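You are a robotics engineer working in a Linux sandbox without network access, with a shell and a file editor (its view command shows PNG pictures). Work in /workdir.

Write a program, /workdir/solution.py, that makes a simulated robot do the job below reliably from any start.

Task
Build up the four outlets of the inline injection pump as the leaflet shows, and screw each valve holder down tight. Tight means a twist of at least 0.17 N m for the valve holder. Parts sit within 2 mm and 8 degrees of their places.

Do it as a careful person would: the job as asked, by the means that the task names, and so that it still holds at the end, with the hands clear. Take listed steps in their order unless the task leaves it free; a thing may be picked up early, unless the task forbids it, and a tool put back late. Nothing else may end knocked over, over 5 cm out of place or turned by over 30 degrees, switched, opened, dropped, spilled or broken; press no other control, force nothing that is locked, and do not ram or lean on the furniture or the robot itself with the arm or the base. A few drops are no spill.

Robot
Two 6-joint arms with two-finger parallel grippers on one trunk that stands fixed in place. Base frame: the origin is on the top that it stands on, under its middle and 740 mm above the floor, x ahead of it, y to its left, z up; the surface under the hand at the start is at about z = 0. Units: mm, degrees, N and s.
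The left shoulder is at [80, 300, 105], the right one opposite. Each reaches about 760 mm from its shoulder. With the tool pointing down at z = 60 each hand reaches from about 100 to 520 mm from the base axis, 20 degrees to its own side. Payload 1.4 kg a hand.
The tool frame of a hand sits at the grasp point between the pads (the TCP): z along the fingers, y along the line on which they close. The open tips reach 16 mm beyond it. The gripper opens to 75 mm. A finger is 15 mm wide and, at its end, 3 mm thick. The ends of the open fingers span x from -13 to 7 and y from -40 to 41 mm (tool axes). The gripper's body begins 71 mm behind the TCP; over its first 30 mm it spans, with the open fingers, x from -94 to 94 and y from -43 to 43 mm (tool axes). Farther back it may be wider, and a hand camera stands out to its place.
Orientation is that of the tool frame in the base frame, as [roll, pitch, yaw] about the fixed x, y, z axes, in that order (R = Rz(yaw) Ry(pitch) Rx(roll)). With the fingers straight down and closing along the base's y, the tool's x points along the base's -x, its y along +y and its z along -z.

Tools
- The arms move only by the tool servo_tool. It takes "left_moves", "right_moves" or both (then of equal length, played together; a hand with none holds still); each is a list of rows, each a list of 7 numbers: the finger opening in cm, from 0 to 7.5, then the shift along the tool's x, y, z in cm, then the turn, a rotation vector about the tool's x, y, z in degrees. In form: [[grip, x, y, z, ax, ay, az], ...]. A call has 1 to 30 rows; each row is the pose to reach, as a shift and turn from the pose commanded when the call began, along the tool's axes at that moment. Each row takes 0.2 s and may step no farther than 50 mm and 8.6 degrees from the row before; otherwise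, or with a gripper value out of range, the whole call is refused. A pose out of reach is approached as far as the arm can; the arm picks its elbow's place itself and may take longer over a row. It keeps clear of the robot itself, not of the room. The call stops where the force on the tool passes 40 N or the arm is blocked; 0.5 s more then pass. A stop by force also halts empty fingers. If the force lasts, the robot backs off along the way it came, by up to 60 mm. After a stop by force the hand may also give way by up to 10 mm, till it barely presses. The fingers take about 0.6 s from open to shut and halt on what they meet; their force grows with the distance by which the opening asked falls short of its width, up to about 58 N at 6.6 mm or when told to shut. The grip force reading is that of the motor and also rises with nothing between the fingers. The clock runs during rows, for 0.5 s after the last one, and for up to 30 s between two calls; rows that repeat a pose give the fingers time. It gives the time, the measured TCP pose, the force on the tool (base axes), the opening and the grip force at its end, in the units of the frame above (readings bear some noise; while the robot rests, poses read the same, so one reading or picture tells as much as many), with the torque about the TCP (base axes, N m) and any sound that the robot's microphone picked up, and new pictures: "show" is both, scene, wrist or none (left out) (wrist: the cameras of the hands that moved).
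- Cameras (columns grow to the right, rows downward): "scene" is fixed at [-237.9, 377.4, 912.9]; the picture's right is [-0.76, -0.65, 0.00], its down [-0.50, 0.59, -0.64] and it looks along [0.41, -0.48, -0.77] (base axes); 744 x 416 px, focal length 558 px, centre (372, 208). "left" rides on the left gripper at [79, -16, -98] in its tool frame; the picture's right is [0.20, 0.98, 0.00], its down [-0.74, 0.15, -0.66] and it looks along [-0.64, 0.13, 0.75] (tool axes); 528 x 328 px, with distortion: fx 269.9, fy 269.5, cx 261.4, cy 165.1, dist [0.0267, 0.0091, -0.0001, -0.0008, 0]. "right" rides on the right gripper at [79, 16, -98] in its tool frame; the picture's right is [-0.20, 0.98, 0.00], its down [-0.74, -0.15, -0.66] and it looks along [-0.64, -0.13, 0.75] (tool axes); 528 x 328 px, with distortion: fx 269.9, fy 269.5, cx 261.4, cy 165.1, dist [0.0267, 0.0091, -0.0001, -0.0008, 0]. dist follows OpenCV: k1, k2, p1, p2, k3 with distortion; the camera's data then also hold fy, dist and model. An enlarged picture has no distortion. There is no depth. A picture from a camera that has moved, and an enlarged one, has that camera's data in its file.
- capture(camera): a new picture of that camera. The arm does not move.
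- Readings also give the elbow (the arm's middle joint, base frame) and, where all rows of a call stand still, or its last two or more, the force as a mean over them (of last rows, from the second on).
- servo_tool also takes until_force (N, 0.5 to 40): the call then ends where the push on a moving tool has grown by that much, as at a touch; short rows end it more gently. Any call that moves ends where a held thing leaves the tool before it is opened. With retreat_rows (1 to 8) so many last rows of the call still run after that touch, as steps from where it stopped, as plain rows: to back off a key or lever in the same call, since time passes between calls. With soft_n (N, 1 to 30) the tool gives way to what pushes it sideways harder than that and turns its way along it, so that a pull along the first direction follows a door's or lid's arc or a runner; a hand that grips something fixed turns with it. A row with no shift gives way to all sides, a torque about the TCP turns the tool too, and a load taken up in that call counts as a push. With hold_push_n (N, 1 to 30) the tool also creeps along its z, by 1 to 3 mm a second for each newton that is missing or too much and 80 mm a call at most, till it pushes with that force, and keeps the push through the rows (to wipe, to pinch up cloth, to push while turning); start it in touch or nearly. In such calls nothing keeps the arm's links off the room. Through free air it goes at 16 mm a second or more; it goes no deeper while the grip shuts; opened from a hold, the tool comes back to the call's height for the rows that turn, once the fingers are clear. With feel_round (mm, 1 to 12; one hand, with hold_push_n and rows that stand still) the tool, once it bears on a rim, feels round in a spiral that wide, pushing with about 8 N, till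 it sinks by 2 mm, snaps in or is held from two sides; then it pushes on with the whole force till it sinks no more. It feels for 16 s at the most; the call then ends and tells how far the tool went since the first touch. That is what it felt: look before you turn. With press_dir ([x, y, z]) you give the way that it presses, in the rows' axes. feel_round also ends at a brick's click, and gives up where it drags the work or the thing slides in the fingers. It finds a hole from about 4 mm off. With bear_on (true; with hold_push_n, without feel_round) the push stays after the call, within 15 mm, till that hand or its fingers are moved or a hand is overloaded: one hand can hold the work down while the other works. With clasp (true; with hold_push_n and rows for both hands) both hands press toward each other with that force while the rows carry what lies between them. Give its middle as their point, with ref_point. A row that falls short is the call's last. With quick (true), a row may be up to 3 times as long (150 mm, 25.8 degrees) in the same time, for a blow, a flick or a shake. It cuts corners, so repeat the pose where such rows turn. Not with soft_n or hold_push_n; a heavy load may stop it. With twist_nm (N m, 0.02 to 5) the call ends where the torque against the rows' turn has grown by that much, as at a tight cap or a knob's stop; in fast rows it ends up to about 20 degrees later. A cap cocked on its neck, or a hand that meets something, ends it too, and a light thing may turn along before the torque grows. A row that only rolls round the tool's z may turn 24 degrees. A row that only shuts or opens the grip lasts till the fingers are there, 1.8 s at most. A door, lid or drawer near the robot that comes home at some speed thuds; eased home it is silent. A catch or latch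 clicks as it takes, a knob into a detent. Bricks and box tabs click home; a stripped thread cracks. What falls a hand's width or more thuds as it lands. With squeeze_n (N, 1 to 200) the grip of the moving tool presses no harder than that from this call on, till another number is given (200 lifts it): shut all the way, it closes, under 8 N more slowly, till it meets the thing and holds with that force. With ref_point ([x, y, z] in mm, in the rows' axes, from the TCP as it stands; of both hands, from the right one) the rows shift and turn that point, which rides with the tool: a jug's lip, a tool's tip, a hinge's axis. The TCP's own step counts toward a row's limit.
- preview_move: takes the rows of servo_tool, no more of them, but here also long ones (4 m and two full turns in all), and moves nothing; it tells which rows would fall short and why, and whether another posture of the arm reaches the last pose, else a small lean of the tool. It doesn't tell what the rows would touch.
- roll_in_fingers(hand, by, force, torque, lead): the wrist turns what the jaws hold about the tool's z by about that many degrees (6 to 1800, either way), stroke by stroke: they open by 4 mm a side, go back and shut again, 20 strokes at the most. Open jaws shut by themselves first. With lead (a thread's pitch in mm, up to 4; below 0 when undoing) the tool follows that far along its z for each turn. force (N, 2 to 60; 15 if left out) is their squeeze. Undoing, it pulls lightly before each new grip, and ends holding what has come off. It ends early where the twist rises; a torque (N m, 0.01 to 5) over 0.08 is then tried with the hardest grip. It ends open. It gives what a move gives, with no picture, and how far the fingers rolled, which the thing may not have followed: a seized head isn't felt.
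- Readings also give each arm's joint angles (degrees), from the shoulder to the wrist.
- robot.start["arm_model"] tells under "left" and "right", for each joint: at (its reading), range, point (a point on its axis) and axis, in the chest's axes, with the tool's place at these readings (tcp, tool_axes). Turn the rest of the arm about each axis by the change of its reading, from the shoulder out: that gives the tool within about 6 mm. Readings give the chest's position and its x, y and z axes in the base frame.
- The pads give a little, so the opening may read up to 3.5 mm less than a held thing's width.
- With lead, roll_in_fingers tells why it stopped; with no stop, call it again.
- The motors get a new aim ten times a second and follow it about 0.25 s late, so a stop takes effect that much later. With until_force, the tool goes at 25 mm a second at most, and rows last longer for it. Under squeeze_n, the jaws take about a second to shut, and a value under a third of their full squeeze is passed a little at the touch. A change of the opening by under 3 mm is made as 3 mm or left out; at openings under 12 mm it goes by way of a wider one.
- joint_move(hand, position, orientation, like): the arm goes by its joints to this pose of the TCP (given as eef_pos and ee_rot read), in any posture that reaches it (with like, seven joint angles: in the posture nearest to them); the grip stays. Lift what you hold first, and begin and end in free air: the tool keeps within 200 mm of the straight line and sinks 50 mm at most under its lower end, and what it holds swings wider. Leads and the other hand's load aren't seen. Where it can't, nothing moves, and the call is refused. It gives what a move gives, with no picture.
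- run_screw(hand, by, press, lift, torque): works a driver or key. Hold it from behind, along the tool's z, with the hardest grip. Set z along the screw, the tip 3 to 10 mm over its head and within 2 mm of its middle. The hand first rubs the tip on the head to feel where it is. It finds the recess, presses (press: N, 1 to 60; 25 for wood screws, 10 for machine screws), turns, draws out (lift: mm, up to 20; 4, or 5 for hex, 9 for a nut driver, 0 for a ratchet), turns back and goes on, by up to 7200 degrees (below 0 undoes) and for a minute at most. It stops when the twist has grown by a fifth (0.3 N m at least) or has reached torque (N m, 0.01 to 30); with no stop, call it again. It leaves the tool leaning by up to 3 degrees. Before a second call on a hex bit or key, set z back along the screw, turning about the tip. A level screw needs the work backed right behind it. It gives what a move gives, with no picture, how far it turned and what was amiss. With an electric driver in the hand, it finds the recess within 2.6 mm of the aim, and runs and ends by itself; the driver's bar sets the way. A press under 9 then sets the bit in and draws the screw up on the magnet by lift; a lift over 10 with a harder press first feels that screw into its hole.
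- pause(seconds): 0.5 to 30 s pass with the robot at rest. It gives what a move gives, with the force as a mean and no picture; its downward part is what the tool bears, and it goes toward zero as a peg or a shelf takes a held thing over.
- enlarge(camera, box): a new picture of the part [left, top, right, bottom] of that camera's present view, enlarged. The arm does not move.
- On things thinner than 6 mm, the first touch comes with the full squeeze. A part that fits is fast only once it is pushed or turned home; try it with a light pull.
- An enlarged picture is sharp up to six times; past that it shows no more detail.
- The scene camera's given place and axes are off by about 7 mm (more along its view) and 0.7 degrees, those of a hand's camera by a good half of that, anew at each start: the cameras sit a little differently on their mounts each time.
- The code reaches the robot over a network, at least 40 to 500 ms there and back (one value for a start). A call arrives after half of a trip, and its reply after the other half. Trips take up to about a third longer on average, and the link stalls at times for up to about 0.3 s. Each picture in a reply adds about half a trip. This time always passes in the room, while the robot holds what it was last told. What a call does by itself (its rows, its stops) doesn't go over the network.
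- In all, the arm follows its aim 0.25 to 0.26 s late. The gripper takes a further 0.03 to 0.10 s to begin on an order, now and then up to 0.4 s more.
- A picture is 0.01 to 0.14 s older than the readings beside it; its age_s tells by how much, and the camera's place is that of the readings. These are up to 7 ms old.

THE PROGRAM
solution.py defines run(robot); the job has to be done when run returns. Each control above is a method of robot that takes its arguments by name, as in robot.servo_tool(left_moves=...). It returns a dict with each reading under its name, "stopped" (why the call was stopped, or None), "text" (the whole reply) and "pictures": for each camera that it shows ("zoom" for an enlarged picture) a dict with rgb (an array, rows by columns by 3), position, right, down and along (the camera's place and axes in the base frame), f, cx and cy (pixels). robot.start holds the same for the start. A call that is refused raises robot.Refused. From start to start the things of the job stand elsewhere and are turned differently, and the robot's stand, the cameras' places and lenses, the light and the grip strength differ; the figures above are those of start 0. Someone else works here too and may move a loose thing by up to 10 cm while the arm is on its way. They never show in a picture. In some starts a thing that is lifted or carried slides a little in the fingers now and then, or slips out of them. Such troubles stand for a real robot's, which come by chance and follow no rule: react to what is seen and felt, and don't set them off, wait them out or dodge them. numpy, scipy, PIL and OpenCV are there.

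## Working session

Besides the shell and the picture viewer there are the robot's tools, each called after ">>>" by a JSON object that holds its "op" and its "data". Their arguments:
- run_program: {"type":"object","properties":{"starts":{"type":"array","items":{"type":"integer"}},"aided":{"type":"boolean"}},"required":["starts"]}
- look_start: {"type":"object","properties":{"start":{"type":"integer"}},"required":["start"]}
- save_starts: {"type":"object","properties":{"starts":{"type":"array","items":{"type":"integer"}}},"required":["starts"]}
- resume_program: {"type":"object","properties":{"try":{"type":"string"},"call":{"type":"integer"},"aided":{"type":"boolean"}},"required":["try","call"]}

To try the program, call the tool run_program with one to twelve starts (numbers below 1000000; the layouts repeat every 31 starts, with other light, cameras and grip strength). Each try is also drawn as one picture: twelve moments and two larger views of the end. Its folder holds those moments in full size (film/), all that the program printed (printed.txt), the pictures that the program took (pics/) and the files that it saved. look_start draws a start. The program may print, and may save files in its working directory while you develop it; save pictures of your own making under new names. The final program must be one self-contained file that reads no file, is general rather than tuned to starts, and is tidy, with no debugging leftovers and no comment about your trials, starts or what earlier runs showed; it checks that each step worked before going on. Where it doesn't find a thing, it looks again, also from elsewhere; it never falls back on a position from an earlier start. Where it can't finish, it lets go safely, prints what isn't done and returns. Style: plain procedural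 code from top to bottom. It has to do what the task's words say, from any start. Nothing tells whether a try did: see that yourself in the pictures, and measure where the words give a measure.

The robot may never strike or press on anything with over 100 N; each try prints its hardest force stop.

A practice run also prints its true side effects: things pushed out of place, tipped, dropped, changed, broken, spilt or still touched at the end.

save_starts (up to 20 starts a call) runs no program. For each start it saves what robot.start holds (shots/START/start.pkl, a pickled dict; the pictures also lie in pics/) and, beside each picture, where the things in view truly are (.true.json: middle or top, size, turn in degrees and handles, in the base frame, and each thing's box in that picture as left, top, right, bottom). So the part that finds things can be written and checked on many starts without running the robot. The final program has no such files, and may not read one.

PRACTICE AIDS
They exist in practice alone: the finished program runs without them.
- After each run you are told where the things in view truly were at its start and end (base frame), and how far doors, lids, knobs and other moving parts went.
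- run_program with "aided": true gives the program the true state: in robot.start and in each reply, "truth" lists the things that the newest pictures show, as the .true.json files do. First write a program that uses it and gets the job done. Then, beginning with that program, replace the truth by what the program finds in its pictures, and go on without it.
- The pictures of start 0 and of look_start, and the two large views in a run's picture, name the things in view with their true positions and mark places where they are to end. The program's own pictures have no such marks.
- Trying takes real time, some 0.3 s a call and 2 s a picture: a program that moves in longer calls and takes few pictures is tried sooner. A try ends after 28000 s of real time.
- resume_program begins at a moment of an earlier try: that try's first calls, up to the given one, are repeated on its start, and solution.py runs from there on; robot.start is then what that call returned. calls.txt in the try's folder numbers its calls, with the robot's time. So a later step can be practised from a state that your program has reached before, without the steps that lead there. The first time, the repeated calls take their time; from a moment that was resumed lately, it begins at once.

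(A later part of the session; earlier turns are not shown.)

```bash
cd /workdir && cat src/a_geometry.py src/b_shapes.py src/c_vision.py
```

```text
"""Build up the four outlets of the inline injection pump.

The scene camera finds the pump, the parts board and the leaflets. The hand camera fits edge models of them to
calibrate the arm, and to line up each part with its bore. Units are mm, degrees and N.
"""
import functools
import itertools
from types import SimpleNamespace

import cv2
import numpy as np
from numpy.linalg import inv, norm
from scipy.optimize import least_squares
from scipy.spatial import ConvexHull
from scipy.spatial.transform import Rotation

S = SimpleNamespace()


def need(condition, trouble):
    if not condition:
        raise RuntimeError(trouble)


# ---------------------------------------------------------------- poses

def pose(position=(0, 0, 0), turn=(0, 0, 0)):
    """A 4x4 pose from a position and a rotation vector."""
    T = np.eye(4)
    T[:3, :3] = cv2.Rodrigues(np.radians(np.asarray(turn, float)))[0]
    T[:3, 3] = position
    return T


def flat(x, y, z=0.0, yaw=0.0):
    return pose((x, y, z), (0, 0, yaw))


def shifted(T, dz):
    return pose((0, 0, dz)) @ T


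def twist(v):
    return pose(v[:3], v[3:])


def untwist(T):
    return np.r_[T[:3, 3], Rotation.from_matrix(T[:3, :3]).as_rotvec(degrees=True)]


def apply(T, points):
    return np.asarray(points, float) @ T[:3, :3].T + T[:3, 3]


def unit(v):
    return v / (norm(v, axis=-1, keepdims=True) + 1e-12)


def yaw_of(T):
    return np.degrees(np.arctan2(T[1, 0], T[0, 0]))


def lean_of(T):
    return np.degrees(np.arccos(np.clip(T[2, 2], -1, 1)))


def level(T, z):
    """The upright pose at height z that is nearest to T."""
    return flat(T[0, 3], T[1, 3], z, yaw_of(T))


def wrap(angle, period=360.0):
    return (angle + period / 2) % period - period / 2


def from_axes(x, y, z, position):
    u, _, v = np.linalg.svd(np.c_[x, y, z].astype(float))
    T = pose(position)
    T[:3, :3] = u @ v
    return T


# ---------------------------------------------------------------- shapes
# A shape has edges (rings, lines and rods, whose outline depends on the view), convex solids that hide things and
# stand in the hand's way, and marks: the level edges by which it is swept for.

def shape(edges, bodies, marks=None, step=2.5):
    bodies = [np.asarray(points, float) for points in bodies]
    corners = np.vstack(bodies) if bodies else np.zeros((1, 3))
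    middle = (corners.min(0) + corners.max(0)) / 2
    return SimpleNamespace(edges=edges, marks=marks, step=step, corners=corners, middle=middle,
                           radius=norm(corners - middle, axis=1).max(),
                           solids=[np.unique(ConvexHull(points).equations.round(5), axis=0) for points in bodies])


def box(x0, x1, y0, y1, z0, z1):
    return [(x, y, z) for x in (x0, x1) for y in (y0, y1) for z in (z0, z1)]


def polygon(r, z, sides):
    return [(r * np.cos(a), r * np.sin(a), z) for a in np.arange(sides) * 2 * np.pi / sides]


def post(r, z0, z1, sides=20):
    return polygon(r, z0, sides) + polygon(r, z1, sides)


def ring(r, z, x=0.0, y=0.0):
    return [('ring', np.array([x, y, z], float), r)]


def line(a, b):
    return [('line', np.array(a, float), np.array(b, float))]


def rod(a, b, r, outward=None):
    return [('rod', np.array(a, float), np.array(b, float), r, outward)]


def loop(points):
    return sum((line(a, b) for a, b in zip(points, points[1:] + points[:1])), [])


def rectangle(x0, x1, y0, y1, z):
    return loop([(x0, y0, z), (x1, y0, z), (x1, y1, z), (x0, y1, z)])


def rounded_block(x, y, z0, z1, r):
    """The top and upright edges of a block with rounded edges."""
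    edges = []
    for s in (1, -1):
        edges += rod((r - x, s * (y - r), z1 - r), (x - r, s * (y - r), z1 - r), r, (0, s, 1))
        edges += rod((s * (x - r), r - y, z1 - r), (s * (x - r), y - r, z1 - r), r, (s, 0, 1))
        for t in (1, -1):
            edges += rod((s * (x - r), t * (y - r), z0), (s * (x - r), t * (y - r), z1 - r), r, (s, t, 0))
    return edges


def turned(pieces, edges=(), bodies=(), step=1.4):
    """A turned part, from the convex pieces of its profile, each a list of (radius, height), and what else it has."""
    edges = list(edges)
    for piece in pieces:
        edges += sum((ring(r, z) for r, z in piece), [])
        for (r, low), (next_r, high) in zip(piece, piece[1:]):
            if r == next_r and high - low > 2.2:
                edges += rod((0, 0, low + 0.5), (0, 0, high - 0.5), r)
    return shape(edges, [sum((polygon(r, z, 20) for r, z in piece), []) for piece in pieces] + list(bodies), step=step)


def outline(edges, step, eye):
    """Points along the edges as seen from the eye, and the edges' directions there."""
    points, ways = [], []
    for kind, a, b, *rest in edges:
        if kind == 'ring':
            n = max(10, int(2 * np.pi * b / step))
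            c, s = np.cos((np.arange(n) + 0.5) * 2 * np.pi / n), np.sin((np.arange(n) + 0.5) * 2 * np.pi / n)
            points.append(a + b * np.array([c, s, 0 * c]).T)
            ways.append(np.array([-s, c, 0 * c]).T)
            continue
        n, way = max(2, int(norm(b - a) / step / 1.5)), unit(b - a)
        along = a + np.outer((np.arange(n) + 0.5) / n, b - a)
        shifts = [np.zeros(3)]
        if kind == 'rod':
            r, outward = rest
            toward = eye - a - way * (way @ (eye - a))
            c = min(0.999, r / (norm(toward) + 1e-9))
            across = np.sqrt(1 - c * c) * np.cross(way, unit(toward))
            normals = [c * unit(toward) + s * across for s in (1, -1)]
            shifts = [r * m for m in normals if outward is None or m @ outward > 1]
        for shift in shifts:
            points.append(along + shift)
            ways.append(np.tile(way, (n, 1)))
    return np.vstack(points), np.vstack(ways)


def hidden(points, eye, things):
    """Which points the things (pose, shape) hide from the eye."""
    out, rays = np.zeros(len(points), bool), unit(points - eye)
    for T, form in things:
        middle = apply(T, form.middle) - eye
        near = ~out & (middle @ middle - (rays @ middle) ** 2 < form.radius ** 2)
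        if not near.any():
            continue
        p, e = apply(inv(T), points[near]), apply(inv(T), eye)
        hit = np.zeros(len(p), bool)
        for planes in form.solids:
            start = p @ planes[:, :3].T + planes[:, 3] + 0.06
            rate = (e - p) @ planes[:, :3].T
            t = -start / np.where(np.abs(rate) < 1e-9, 1e-9, rate)
            hit |= np.where(rate < 0, t, 0).max(1).clip(0) < np.where(rate >= 0, t, 1).min(1).clip(max=1)
        if form is PUMP:
            mouth = p + (e - p) * (-p[:, 2:] / (e[2] - p[:, 2:]))
            for u in BORES:
                hit &= ~((norm(p[:, :2] - (u, 0), axis=1) < 11.4) & (norm(mouth[:, :2] - (u, 0), axis=1) < 10.9))
        out[near] = hit
    return out


def distances(points, things, most=60.0):
    """How far each point lies outside the things, or a little less."""
    best = np.full(len(points), float(most))
    for T, form in things:
        if norm(points - apply(T, form.middle), axis=1).min() < form.radius + most:
            p = apply(inv(T), points)
            for planes in form.solids:
                best = np.minimum(best, (p @ planes[:, :3].T + planes[:, 3]).max(1))
    return best


@functools.cache
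def fingers(width, margin):
    """The two fingers and the gripper's body in the tool frame, grown by a margin."""
    bodies = [box(-60, 12, -70, 70, -92, -62)]
    for s in (1, -1):
        for sections in ([(15.5 + margin, -6, 3.0), (-5, -22, 6.6)], [(-5, -22, 6.6), (-66, -80, 30)]):
            bodies.append([(x, s * y, z) for z, back, thick in sections for x in (6.7 + margin, back - margin)
                           for y in (width / 2 - margin, width / 2 + thick + margin)])
    return shape([], bodies)


# The fingertips' reach beyond the tool's origin, and the turn that points the fingers down.
TIP = 17.5
FLIP = pose(turn=(0, 180, 0))

# The pump's frame lies in its top face, x along the bores and away from the governor.
PUMP_TOP = 125.5
BORES = (-75.0, -25.0, 25.0, 75.0)
MOUTHS = sum((ring(11.45, 0, u) for u in BORES), [])
PUMP = shape(
    MOUTHS + sum((ring(16.5, 0.2, u) for u in BORES), []) + rounded_block(105, 24, -58, 0, 3)
    + rectangle(-119.5, 119.5, -54.7, 54.7, -113),
    [box(-104, 104, -23, 23, -110, -0.1), box(-104, 104, -32, 32, -113, -61), box(-89, 89, -27, 0, -60, -24),
     box(-149, -105, -36, 36, -113, -15), box(100, 142, -27, 27, -113, -61), box(-119, 119, -54, 54, -126, -113.3)],
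    MOUTHS * 2 + rectangle(-104, 104, -23, 23, 0) + rectangle(-147, -108, -34, 34, -15)
    + line((-110, -55, -113), (110, -55, -113)))

# The parts' frames lie at their feet, z up.
BARREL = turned([[(6.5, 0), (8, 1.5), (8, 38.6)], [(11, 38.9), (11, 46.8), (10.5, 47.3)]], ring(4, 47.4))
VALVE = turned([[(11, 0.3), (11, 3.6), (10.8, 4.3)], [(7, 4.3), (7, 15.05), (6.1, 16.35)],
                [(3, 16.35), (3, 20.9), (1.85, 22.3)]])
WASHER = turned([[(11.1, 0.4), (11.1, 1.65)]], ring(7.45, 1.75) + ring(7.45, 0.3))
SPRING = turned([[(5.75, 1.2), (5.75, 17.9)]], ring(3.75, 18.3) + ring(3.75, 0.8), step=1.0)
HOLDER = turned(
    [[(11, 0), (11, 10)], [(6, 36), (6, 47)]],
    ring(1.7, 47.1) + loop(polygon(12.7, 35.5, 6)) + loop(polygon(12.7, 17, 6))
    + sum((line(a, a[:2] + (35,)) for a in polygon(12.7, 18, 6)), []),
    [post(12.7, 17, 35.5, 6), post(10.5, 10, 17)])

# The board's frame lies on the table under its middle; the rows of parts follow each other along x.
COLUMNS = (-67.5, -22.5, 22.5, 67.5)
BOARD = shape(
    rectangle(-100, 100, -95, 95, 11.7) + rectangle(-95, -61, -90, 90, 44)
    + sum((rectangle(15, 45, v - 4, v + 4, 20) for v in COLUMNS), []),
    [box(-95, -61, -90, 90, 0, 44), box(-99, 99, -94, 94, 0, 11.7)] + [box(15, 45, v - 4, v + 4, 11, 20) for v in COLUMNS],
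    rectangle(-100, 100, -95, 95, 12) + rectangle(-95, -61, -90, 90, 44)
    + sum((ring(11, 59, -78, v) + ring(11, 16, -22, v) + ring(11, 20, 30, v) + ring(6, 26, 80, v) for v in COLUMNS), []))

CROWN = shape([], [box(-88, 88, -13, 13, 0, 45)])
IDLE_ARM = shape([], [post(50, 0, 450)])
TABLE = shape([], [box(-900, 900, -1200, 1200, -50, 0)])
MAST = shape([], [post(50, 0, 80), post(25, 0, 700)])
ARM_FOOT = shape([], [post(42, 0, 110), box(-40, 40, -100, 100, 0, 8)])
LEAFLETS = shape([], [[(x + 0.55 * z, y, z) for x in (0, 300) for y in (-900, 900) for z in (0, 270)]])


# ---------------------------------------------------------------- pictures

def features(rgb, blur):
    """Brightness and two colour contrasts, scaled so that their edges count about alike."""
    im = cv2.GaussianBlur(rgb.astype('f4'), (0, 0), blur)
    log = np.log(im + 12)
    return np.dstack([np.sqrt(im.mean(2) + 10) / 5.5, 1.2 * (log[..., 0] - log[..., 2]),
                      2.5 * (log[..., 1] - log.mean(2))]).astype('f4')


def gradients(im):
    return cv2.Sobel(im, -1, 1, 0) / 8, cv2.Sobel(im, -1, 0, 1) / 8


def prepare(raw, camera=None):
    """A picture without distortion, with its gradients and its camera's pose."""
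    rgb, f, centre = np.asarray(raw['rgb']), raw['f'], np.array([raw['cx'], raw['cy']]) - 0.5
    if 'dist' in raw:
        K = np.array([[f, 0, centre[0]], [0, raw['fy'], centre[1]], [0, 0, 1]])
        plain = np.array([[f, 0, centre[0]], [0, f, centre[1]], [0, 0, 1]])
        maps = cv2.initUndistortRectifyMap(K, np.array(raw['dist'], float), None, plain, rgb.shape[1::-1], cv2.CV_32FC1)
        rgb = cv2.remap(rgb, *maps, cv2.INTER_CUBIC, borderMode=cv2.BORDER_REPLICATE)
    if camera is None:
        camera = from_axes(raw['right'], raw['down'], raw['along'], raw['position'])
    im = features(rgb, 0.8)
    gx, gy = gradients(im)
    return SimpleNamespace(rgb=rgb, im=im, gx=gx, gy=gy, field=cv2.GaussianBlur(directions(im), (0, 0), 1.6),
                           f=f, centre=centre, camera=camera, cover=[], changed=1, doubt=2.6)


def project(pic, points):
    p = apply(inv(pic.camera), points)
    return p[..., :2] / np.maximum(p[..., 2:], 1) * pic.f + pic.centre


def in_view(pic, points, margin=6):
    uv = project(pic, points)
    ahead = apply(inv(pic.camera), points)[..., 2] > 20
    return ahead & (uv > margin).all(-1) & (uv < np.array(pic.rgb.shape[1::-1]) - 1 - margin).all(-1)


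def sample(im, uv):
    return cv2.remap(im, uv.astype('f4'), None, cv2.INTER_LINEAR)


def seen_edges(pic, things, others):
    """The things' edge points that the picture can show, with their pixels and their normals in the picture."""
    eye, points, ways = pic.camera[:3, 3], [], []
    for T, form in things:
        p, w = outline(form.edges, form.step, apply(inv(T), eye))
        points.append(apply(T, p))
        ways.append(w @ T[:3, :3].T)
    points, ways = np.vstack(points), np.vstack(ways)
    keep = in_view(pic, points)
    keep[keep] = ~hidden(points[keep], eye, things + others + pic.cover)
    return points[keep], ways[keep]


def normals_of(pic, points, ways):
    uv = project(pic, points)
    t = unit(project(pic, points + 0.1 * ways) - uv)
    return uv, np.c_[t[:, 1], -t[:, 0]]


def contrast(pic, uv, normals):
    """The strength of edges across the normals at uv (points by places by 2)."""
    return norm(sample(pic.gx, uv) * normals[:, None, :1] + sample(pic.gy, uv) * normals[:, None, 1:], axis=2)


def nearest_edges(pic, uv, normals, reach):
    """How far along each normal the likeliest edge lies, and how clear it is."""
    steps = np.arange(-reach - 1, reach + 1.01, 0.5)
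    places = uv[:, None] + normals[:, None] * steps[:, None]
    g = sum(contrast(pic, places + k * normals[:, None, ::-1] * (-1, 1), normals) for k in (-1.5, 0, 1.5)) / 3
    peaks = (g[:, 1:-1] >= g[:, :-2]) & (g[:, 1:-1] > g[:, 2:])
    merit = peaks * np.sqrt(g[:, 1:-1]) * np.exp(-0.5 * (steps[1:-1] / (0.7 * reach)) ** 2)
    i, j = np.arange(len(uv)), merit.argmax(1) + 1
    a, b, c = g[i, j - 1], g[i, j], g[i, j + 1]
    offset = steps[j] + np.clip(0.25 * (a - c) / np.minimum(a - 2 * b + c, -1e-9), -0.5, 0.5)
    return offset, (merit.max(1) > 0) * b * b / (b * b + 0.015 ** 2)


def support(pic, uv, normals):
    """From about 0 to 1 for each point: is there an edge that runs its way?"""
    across = contrast(pic, uv[:, None], normals)[:, 0] ** 2
    along = contrast(pic, uv[:, None], normals[:, ::-1] * (-1, 1))[:, 0] ** 2
    return (across - along) / (across + along + 0.02 ** 2)


def fit(pics, things, others, pivot, sigma, reaches):
    """Move the things as one, about the pivot, till their edges lie on those in the pictures.

    sigma tells how far each of the six motions is to be expected; reaches are the search distances (mm), round by
    round. Gives the motion, what the pictures alone tell about it, and a score for the match.
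    """
    prior, x = np.diag(1 / np.square(np.asarray(sigma, float))), np.zeros(6)
    motion, info, seen = np.eye(4), np.zeros((6, 6)), []
    for k, reach in enumerate(reaches):
        if k % 3 == 0:
            moved = [(motion @ T, form) for T, form in things]
            seen = [(pic, *seen_edges(pic, moved, others), inv(motion)) for pic in pics]
            seen = [entry for entry in seen if len(entry[1]) > 3]
        info, pull, frame = np.zeros((6, 6)), -prior @ x, motion @ pivot
        for pic, points, ways, back in seen:
            points = apply(motion @ back, points)
            uv, normals = normals_of(pic, points, ways)
            p = apply(inv(pic.camera), points)
            pixels = max(1.5, reach * pic.f / np.median(p[:, 2]))
            offset, weight = nearest_edges(pic, uv, normals, pixels)
            weight = weight / (1 + (3 * offset / pixels) ** 2) / max(0.6, pixels / 3) ** 2
            g = np.c_[normals, -(normals * p[:, :2]).sum(1) / p[:, 2]] * pic.f / p[:, 2:] @ pic.camera[:3, :3].T
            J = np.c_[g @ frame[:3, :3], np.radians(np.cross(points - frame[:3, 3], g)) @ frame[:3, :3]]
            info += J.T @ (J * weight[:, None])
            pull += J.T @ (weight * offset)
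        x += np.linalg.solve(info + prior, pull)
        motion = pivot @ twist(x) @ inv(pivot)
    marks = [support(pic, *normals_of(pic, apply(motion @ back, points), ways)) for pic, points, ways, back in seen]
    marks = np.concatenate(marks + [np.zeros(5)])
    return SimpleNamespace(motion=motion, x=x, info=info, score=marks.mean(), count=len(marks) - 5)


def grid(centre, half, cell, z):
    xs, ys = (centre[k] + np.arange(-round(half[k] / cell), round(half[k] / cell) + 1) * cell for k in (0, 1))
    return np.dstack(np.meshgrid(xs, ys) + (np.full((len(ys), len(xs)), z),))


def directions(im):
    """The direction of the edges in a picture, as a doubled angle."""
    gx, gy = gradients(im)
    field = np.dstack([(gx * gx - gy * gy).sum(2), 2 * (gx * gy).sum(2)])
    return field / ((gx * gx + gy * gy).sum(2, keepdims=True) + 0.03 ** 2)


def align(pic, things, others, reach):
    """The turn about the camera, by up to reach degrees, that fits the things to the picture. Where the reach is wide,
    the camera's roll and its distance are in doubt as well."""
    points, ways = seen_edges(pic, things, others)
    if len(points) < 10:
        return np.eye(4)
    points, ways = (a[::1 + len(points) // 700] for a in (points, ways))
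    x, y = normals_of(pic, points, ways)[1].T
    turns = Rotation.from_rotvec(grid((0, 0), (reach, reach), 160 / pic.f, 0).reshape(-1, 3), degrees=True).as_matrix()
    best = (-np.inf, None)
    for z, roll in itertools.product((-12, 0, 12), (-5, -2.5, 0, 2.5, 5)) if reach > 3 else [(0, 0)]:
        p = apply(flat(0, 0, z, roll) @ inv(pic.camera), points) @ turns.transpose(0, 2, 1)
        scores = (sample(pic.field, p[..., :2] / p[..., 2:] * pic.f + pic.centre) * np.c_[x * x - y * y, 2 * x * y]).sum((1, 2))
        turn = from_axes(*turns[scores.argmax()].T, (0, 0, 0))
        best = max(best, (scores.max(), turn @ flat(0, 0, z, roll)), key=lambda found: found[0])
    return pic.camera @ best[1] @ inv(pic.camera)


def edge_field(pics, places, cell):
    """The direction of edges over a level grid of places, as the pictures show it."""
    total, count = 0, 0
    for pic in pics:
        pixels = cell * pic.f / norm(places.mean((0, 1)) - pic.camera[:3, 3])
        field = directions(sample(cv2.GaussianBlur(pic.im, (0, 0), max(0.3, 0.4 * pixels)), project(pic, places)))
        valid = cv2.erode(in_view(pic, places, 2).astype('u1'), None)[..., None]
        total = total + valid * field
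        count = count + valid
    return cv2.GaussianBlur((total / np.maximum(count, 1)).astype('f4'), (0, 0), 0.6)


def match(field, points, ways, size):
    """How well edges through the points (in cells, within size) match the field, at each shift."""
    cells, (x, y) = np.round(points[:, :2]).astype(int).clip(-size, size) + size, unit(ways[:, :2]).T
    stamp = np.zeros((2 * size + 1, 2 * size + 1, 2), 'f4')
    np.add.at(stamp, (cells[:, 1], cells[:, 0]), np.c_[y * y - x * x, -2 * x * y])
    return cv2.matchTemplate(field, stamp, cv2.TM_CCORR)


def sweep(pics, form, centre, half, cell, yaws):
    """The upright pose within half of the centre at which the thing's marks match best."""
    points, ways = outline(form.marks, cell, np.zeros(3))
    size = int(norm(points[:, :2], axis=1).max() / cell) + 2
    layers = [(points[:, 2] == h, edge_field(pics, grid(centre, np.add(half, size * cell), cell, centre[2] + h), cell))
              for h in np.unique(points[:, 2])]
    scores = np.array([sum(match(field, apply(turn, points[k]) / cell, apply(turn, ways[k]), size) for k, field in layers)
                       for turn in (flat(0, 0, 0, yaw) for yaw in yaws)])
    n, i, j = np.unravel_index(scores.argmax(), scores.shape)
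    return flat(*(centre[:2] + (np.array([j, i]) - (np.array(scores.shape[:0:-1]) - 1) / 2) * cell), centre[2], yaws[n])


def colours(pic, points):
    """The picture's brightness and colour contrasts at the points."""
    return sample(pic.im, project(pic, points)[None])[0] if len(points) else np.zeros((0, 3))


def changes(pic, before):
    """Where the picture differs from an earlier one from the same posture, apart from the exposure and soft shadows."""
    grey = [cv2.cvtColor(p.rgb, cv2.COLOR_RGB2GRAY) for p in (pic, before)]
    flow = cv2.DISOpticalFlow_create(cv2.DISOPTICAL_FLOW_PRESET_MEDIUM).calc(*grey, None)
    pixels = np.dstack(np.meshgrid(*map(np.arange, grey[0].shape[::-1]))) + cv2.GaussianBlur(flow, (0, 0), 6)
    now, then = pic.im, sample(before.im, pixels.clip(0, np.array(grey[0].shape[::-1]) - 1))
    then[..., 0] *= np.median(now[..., 0] / then[..., 0])
    then += (cv2.medianBlur((128.5 + 100 * (now - then)).clip(0, 255).astype('u1'), 91) - np.float32(128)) / 100
    beyond = [np.maximum(a - cv2.dilate(b, None), cv2.erode(b, None) - a) for a, b in ((now, then), (then, now))]
    changed = (norm(np.maximum(*beyond).clip(0), axis=2) > 0.11).astype('u1')
    return cv2.morphologyEx(cv2.medianBlur(changed, 3), cv2.MORPH_CLOSE, None)
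```

```bash
cd /workdir && cat src/d_arm.py src/e_moves.py
```

```text
# ---------------------------------------------------------------- the arm's model and its calibration
# The calibration holds six joint offsets, six joint compliances, a twist of the tool and the stand's height and lean.

JOINTS = [0, 1, 3, 4, 5, 6]
EXPECTED = np.r_[[2.5] * 6, 0.01, 0.5, 0.5, 0.8, 0.8, 0.01, 1, 0.5, 1, 0.4, 0.4, 0.4, 1.5, 0.3, 0.3]
PLAY = np.diag(np.square([0.5, 0.5, 0.5, 0.15, 0.15, 0.15]))


def arm_of(hand):
    m, start = S.robot.start['arm_model'][hand], S.robot.start
    return SimpleNamespace(
        hand=hand, chest=from_axes(*start['chest axes'], start['chest position']), zero=np.array(m['at'])[JOINTS],
        axes=unit(np.array(m['axis'])[JOINTS]), points=np.array(m['point'])[JOINTS],
        limits=np.array(m['range'])[JOINTS].T, tool=from_axes(*m['tool_axes'], m['tcp']))


def chain(q):
    """The tool's pose at joint angles q, the joints' points, and the tool's motion for a degree of each joint."""
    arm, T, axes, points = S.arm, S.arm.chest, [], []
    for axis, point, angle in zip(arm.axes, arm.points, q - arm.zero):
        axes.append(T[:3, :3] @ axis)
        points.append(apply(T, point))
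        step = pose(turn=axis * angle)
        step[:3, 3] = point - step[:3, :3] @ point
        T = T @ step
    T = T @ arm.tool
    axes, points = np.array(axes), np.array(points)
    return T, points, np.c_[np.radians(np.cross(axes, T[:3, 3] - points)) @ T[:3, :3], axes @ T[:3, :3]].T


def adjoint(T):
    R = T[:3, :3]
    return np.block([[R, np.radians(np.cross(T[:3, 3], R.T).T)], [0 * R, R]])


def true_chain(q):
    """As chain, for where the calibrated working arm truly is; also how that depends on the calibration."""
    T, p, J = chain(q)
    axes = J[3:].T @ T[:3, :3].T
    masses = np.array([0, 1.3, 1.0, 0.45, 0.4, 0.7])
    centres = np.vstack([(p[:4] + p[1:5]) / 2, p[5], apply(T, (-43, 0, -90))])
    moment = np.cumsum((masses[:, None] * centres)[::-1], 0)[::-1] - np.cumsum(masses[::-1])[::-1, None] * p
    load = (np.cross(moment, (0, 0, -9.81e-3)) * axes).sum(1)
    T, p, J = chain(q + S.cal[:6] + S.cal[6:12] * load)
    T = pose((0, 0, S.cal[18]), (*S.cal[19:21], 0)) @ T @ twist(S.cal[12:18])
    return T, p, J, np.c_[J, J * load, np.eye(6), adjoint(inv(T))[:, 2:5]]


def tool_at(q):
    return S.fix @ true_chain(q)[0]


def solve(model, goal, q, limits):
    """Joint angles near q at which the model's tool is at the goal, or None."""
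    for _ in range(25):
        T, _, J = model(q)[:3]
        error = untwist(inv(T) @ goal)
        if norm(error) < 0.01:
            return q
        step = np.linalg.solve(J.T @ J + 1e-4 * np.eye(6), J.T @ error)
        new = np.clip(q + step * min(1, 30 / np.abs(step).max()), *limits)
        if norm(new - q) < 1e-4:
            break
        q = new
    return None


def first_guess(goal):
    heading, side = bearing(goal[:3, 3]), np.sign(S.arm.axes[0, 2])
    return np.r_[side * heading, 15, 80, 60, 90, side * np.clip(wrap(heading - yaw_of(goal) + 180), -110, 110)]


def joints_for(goal, q=None, margin=1.0):
    """Joint angles that put the working tool truly at the goal, or None."""
    limits = S.arm.limits + [[margin], [-margin]]
    return solve(true_chain, inv(S.fix) @ goal, first_guess(goal) if q is None else q, limits)


def within_reach(goal, q=None):
    """Joint angles that bring the tool as near to the goal as they can. It rather leans than leaves its place."""
    def misfit(q):
        T = tool_at(q)
        return np.r_[(apply(T, (0, 0, TIP)) - apply(goal, (0, 0, TIP))) * (1, 1, 3), 0.5 * untwist(inv(goal) @ T)[3:]]

    found, limits = joints_for(goal, q, 3.0), S.arm.limits + [[3], [-3]]
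    if found is None:
        start = np.clip(first_guess(goal) if q is None else q, *limits)
        found = least_squares(misfit, start, bounds=limits, xtol=1e-4, ftol=1e-3, max_nfev=30).x
    return found


def foot_of(arm):
    return apply(arm.chest, arm.points[0]) * (1, 1, 0)


def bearing(point):
    x, y, _ = point - foot_of(S.arm)
    return np.degrees(np.arctan2(y, x))


def calibrate():
    """Fit the calibration and the poses of pump and board to all sightings of them."""
    n, table = len(EXPECTED), inv(S.pump.pose) @ S.table.pose
    anchors = list({id(s.anchor): s.anchor for s in S.sightings}.values())
    for tolerance in (3000, 1000, 300, 100, 40, 40, 40):
        H = np.diag(1 / np.square(np.r_[EXPECTED, np.tile([14, 14, 0.7, 5], len(anchors))]))
        pull = H @ np.r_[-S.cal, np.ravel([untwist(inv(a.pose) @ a.spotted)[[0, 1, 2, 5]] for a in anchors])]
        for s in S.sightings:
            T, _, _, by_cal = true_chain(s.q)
            k = n + 4 * [a is s.anchor for a in anchors].index(True)
            J = np.zeros((6, len(H)))
            J[:, :n], J[:, k:k + 4] = by_cal, -adjoint(inv(s.tool))[:, (0, 1, 2, 5)]
            error = untwist(inv(T) @ s.anchor.pose @ s.tool)
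            W = s.weight / (1 + error @ s.weight @ error / tolerance)
            H += J.T @ W @ J
            pull += J.T @ W @ error
        x = np.linalg.solve(H, pull)
        S.cal = S.cal + x[:n]
        for a, d in zip(anchors, x[n:].reshape(-1, 4)):
            a.pose = a.pose @ flat(*d)
    S.fix, S.table.pose = np.eye(4), S.pump.pose @ table


# ---------------------------------------------------------------- moves

def reading():
    T = pose(S.reply[S.arm.hand + '_eef_pos'])
    T[:3, :3] = Rotation.from_euler('xyz', S.reply[S.arm.hand + '_ee_rot'], degrees=True).as_matrix()
    return T


def note(reply):
    """Take in a reply. The joint angles are made finer by the reading of the tool's pose."""
    S.reply, hand = reply, S.arm.hand
    q = np.array(reply[hand + '_joint angles'])[JOINTS]
    fine = solve(chain, reading(), q, np.array([q - 3, q + 3]))
    S.q, S.width = q if fine is None else fine, reply[hand + '_width']


def tool():
    return tool_at(S.q)


def fingertips():
    return apply(tool(), (0, 0, TIP))


def between(waypoints, mm, degrees):
    """Joint angles along the waypoints, in steps no longer than given."""
    steps = []
    for a, b in zip(waypoints, waypoints[1:]):
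        poses = [chain(q)[0] for q in np.linspace(a, b, 5)]
        size = [untwist(inv(A) @ B) for A, B in zip(poses, poses[1:])]
        n = int(4 * max(max(norm(d[:3]) / mm, norm(d[3:]) / degrees) for d in size)) + 1
        steps += list(np.linspace(a, b, n + 1)[1:])
    return steps


def rows_for(steps):
    """The robot's rows for the steps. A turn that passes 180 degrees is carried on."""
    origin, rows = inv(chain(S.aim)[0]), [np.zeros(7)]
    for q in steps:
        d = untwist(origin @ chain(q)[0])
        turn = min((d[3:], d[3:] - 360 * unit(d[3:])), key=lambda turn: norm(turn - rows[-1][4:]))
        rows.append(np.r_[S.opening / 10, d[:3] / 10, turn])
    return {S.arm.hand + '_moves': np.array(rows[1:]).tolist()}


def play(steps, opening=None, **options):
    """Run through the joint angles, a row each. A part that gets lost is a trouble, and so is a stop not asked for.

    Rows count from the joints' last aim. Noting that as nearer to where they are makes up for some of their lag.
    """
    S.opening = opening or S.opening
    steps = between([S.aim] + list(steps), 45, 8.2)
    for k in range(0, len(steps), 30):
        asked = {key: value for key, value in options.items() if key != 'show' or k + 30 >= len(steps)}
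        note(S.robot.servo_tool(**rows_for(steps[k:k + 30]), **asked))
        S.aim = S.q if S.reply['stopped'] else steps[k:k + 30][-1]
        if S.held and S.width < S.opening + 2:
            name, S.held, S.in_vain, point = S.held.kind.name, None, [], fingertips()
            floor = floor_under(point[None])[0]
            S.last_seen = np.r_[point[:2], floor + 5] if point[2] < floor + 50 else None
            raise RuntimeError(f'a {name} has slipped out of the fingers')
        if S.reply['stopped'] and 'twist_nm' in options:
            return
        if S.reply['stopped'] or 'would meet' in S.reply['text']:
            S.barred.append(S.q)
            S.knocked = bool(S.reply['stopped'])
            raise RuntimeError('the arm has been stopped on its way')
    S.aim = S.q + 0.75 * np.clip(S.aim - S.q, -0.7, 0.7)


def allowed(way):
    """Whether the robot would go the whole way without coming too near itself."""
    steps = between(way, 60, 20)
    return 'short' not in S.robot.preview_move(**rows_for(steps[::-1 - len(steps) // 30][::-1]))['text']


def clamp(width, **options):
    play([S.aim] * 3, width - 7, squeeze_n=SQUEEZE, **options)


def let_go(opening, **options):
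    S.held = None
    play([S.aim] * 3, opening, squeeze_n=200, **options)


def straight(goal, mm=8.0):
    """Joint angles along the straight line to the goal, as far as the arm reaches."""
    steps, start = [S.q], tool()
    d = untwist(inv(start) @ goal)
    for share in np.linspace(0, 1, int(max(norm(d[:3]) / mm, norm(d[3:]) / 5)) + 2)[1:]:
        q = joints_for(start @ twist(d * share), steps[-1], 0.0)
        if q is None:
            break
        steps.append(q)
    return steps[1:] or steps


def rise(height):
    play(straight(shifted(tool(), height)))


def creep(goal, **options):
    steps = straight(goal, 1.5)
    play(steps + steps[-1:], **options)


def rocking(q):
    """Joint angles that rock about q ever less. That frees the joints of most of the lag that friction has left."""
    return [q + share * np.array([0.5, 0.4, -0.8, 0.6, 0.8, 0.8]) for share in (1, -0.8, 0.6, -0.4, 0.2, 0)]


def settle(goal, slack=0.8):
    """Go to the goal, and again, ever less strictly, till friction leaves the fingertips within the slack of it."""
    q = joints_for(goal, S.q, 0.0)
    need(q is not None, 'a place is out of reach')
    for n in range(5):
        play(straight(goal, 6)[:-1] + rocking(q))
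        off = norm(fingertips() - apply(goal, (0, 0, TIP)))
        if off < slack * (1 + n / 3) or n and off > 4.5:
            break


# ---------------------------------------------------------------- keeping clear

def pose_of(part):
    return part.anchor.pose @ part.place


def things(spare=None):
    """The pump, the board and the parts whose places are known, as (pose, shape)."""
    return [(a.pose, a.form) for a in (S.pump, S.board)] + [
        (pose_of(p), p.kind.form) for p in S.parts if p.anchor and p is not spare]


def furniture():
    return [(pose(foot_of(S.arm)), ARM_FOOT), (pose(foot_of(S.other)), IDLE_ARM), (flat(0, 0), MAST)]


def obstacles(spare=None):
    """All that the hand keeps clear of. Behind the work, where the leaflets lean, it does not go at all."""
    back = max(apply(S.board.pose, BOARD.corners)[:, 0].max(), S.pump.pose[0, 3] + 90, S.back)
    return things(spare) + furniture() + [(flat(0, 0), TABLE), (flat(back, 0), LEAFLETS)]


def hand_points(width):
    """Points over the hand, in the tool frame."""
    points = []
    for z in (TIP, 13, 7, 0, -9, -20, -31, -43, -56, -66):
        back = np.interp(-z, (-TIP, 4, 28, 43, 56), (-5.6, -21, -42, -64, -95))
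        for y in (width / 2, width / 2 + np.interp(-z, (-TIP, 5, 66), (3, 6.6, 30))):
            points += [(x, s * y, z) for x in np.linspace(back, 6.5, 4 + int(-back / 12)) for s in (1, -1)]
    points += [(x, y, z) for x in np.linspace(-95, 8, 6) for y in (-43, -15, 15, 43) for z in (-68, -92)]
    points += [np.add(p, (-43, 0, 0)) for z in (-120, -155, -190) for p in polygon(32, z, 6)]
    points += [S.camera[:3, 3] + (3, 0, -12) + s * 18 * axis for axis in np.eye(3) for s in (1, -1)]
    return np.array(points, float)


def clearance(q, points, solids, least):
    """The hand's room at q, as a multiple of what it should have: least at the fingertips, more behind them."""
    T, joints = true_chain(q)[:2]
    p, upper = apply(S.fix @ T, points), joints[2] - joints[1]
    along = np.clip((p - joints[1]) @ upper / (upper @ upper), 0, 1)
    own = min(norm(p - joints[1] - np.outer(along, upper), axis=1).min() - 36, distances(p, furniture()[:1]).min())
    forearm = distances(np.linspace(joints[2], joints[4], 12), solids).min() - 32
    room = distances(p, solids) / (least + 0.07 * np.clip(12 - points[:, 2], 0, 80))
    return min(room.min(), own / 20, forearm / 10, *(norm(q - barred) / 15 for barred in S.barred))


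def route(start, goal, width):
    """The lowest free way between two postures, or None: up, across and down, if need be swung out from the mast."""
    points, solids, best = hand_points(width), obstacles(), (0.3, None)
    if S.held:
        points = np.vstack([points, apply(inv(S.hold), S.held.kind.form.corners[::3])])
    ends = [tool_at(q) for q in (start, goal)]

    @functools.cache
    def raised(height):
        return [q if T[2, 3] >= height else within_reach(shifted(T, height - T[2, 3]), q)
                for q, T in zip((start, goal), ends)]

    for swung, height in itertools.product((180, 60, 30), (0, 45, 60, 80, 100, 130, 160, 185, 205, 225, 245, 265)):
        tops = raised(height)
        if swung < 180 and max(abs(q[0]) for q in tops) < swung:
            continue
        across = [tops[0], *(np.r_[np.clip(q[0], -swung, swung), q[1:]] for q in tops), tops[1]]
        upright = [q for q in between([start, tops[0]], 14, 8) + between([tops[1], goal], 14, 8)
                   if min(norm(tool_at(q)[:3, 3] - T[:3, 3]) for T in ends) > 12]
        rooms = itertools.chain((clearance(q, points, solids, 9) for q in between(across, 14, 8)),
                                (2 * clearance(q, points, solids, 1.5) for q in upright))
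        room = np.inf
        for other in rooms:
            room = min(room, other)
            if room <= best[0]:
                break
        else:
            best = (room + 0.05, [start, *across, goal])
        if room >= 1:
            break
    return best[1]


def follow(way, opening=None, **options):
    corners = [q for k, q in enumerate(way) if k == 0 or norm(q - way[k - 1]) > 1e-6]
    steps = sum((between([a, b], 30, 7) + [b] for a, b in zip(corners, corners[1:])), [])
    play(steps + rocking(way[-1]), opening, **options)


def travel(goal, opening=None, **options):
    """Go to a pose of the tool, leaned as its reach asks, by the lowest free way."""
    S.fix = np.eye(4)
    q = within_reach(goal)
    way = norm((tool_at(q) - goal)[:3, 3]) < 20 and route(S.q, q, max(S.width, opening or 0))
    if not (way and allowed(way)):
        S.barred.append(q)
        raise RuntimeError('there is no free way')
    follow(way, opening, **options)
```

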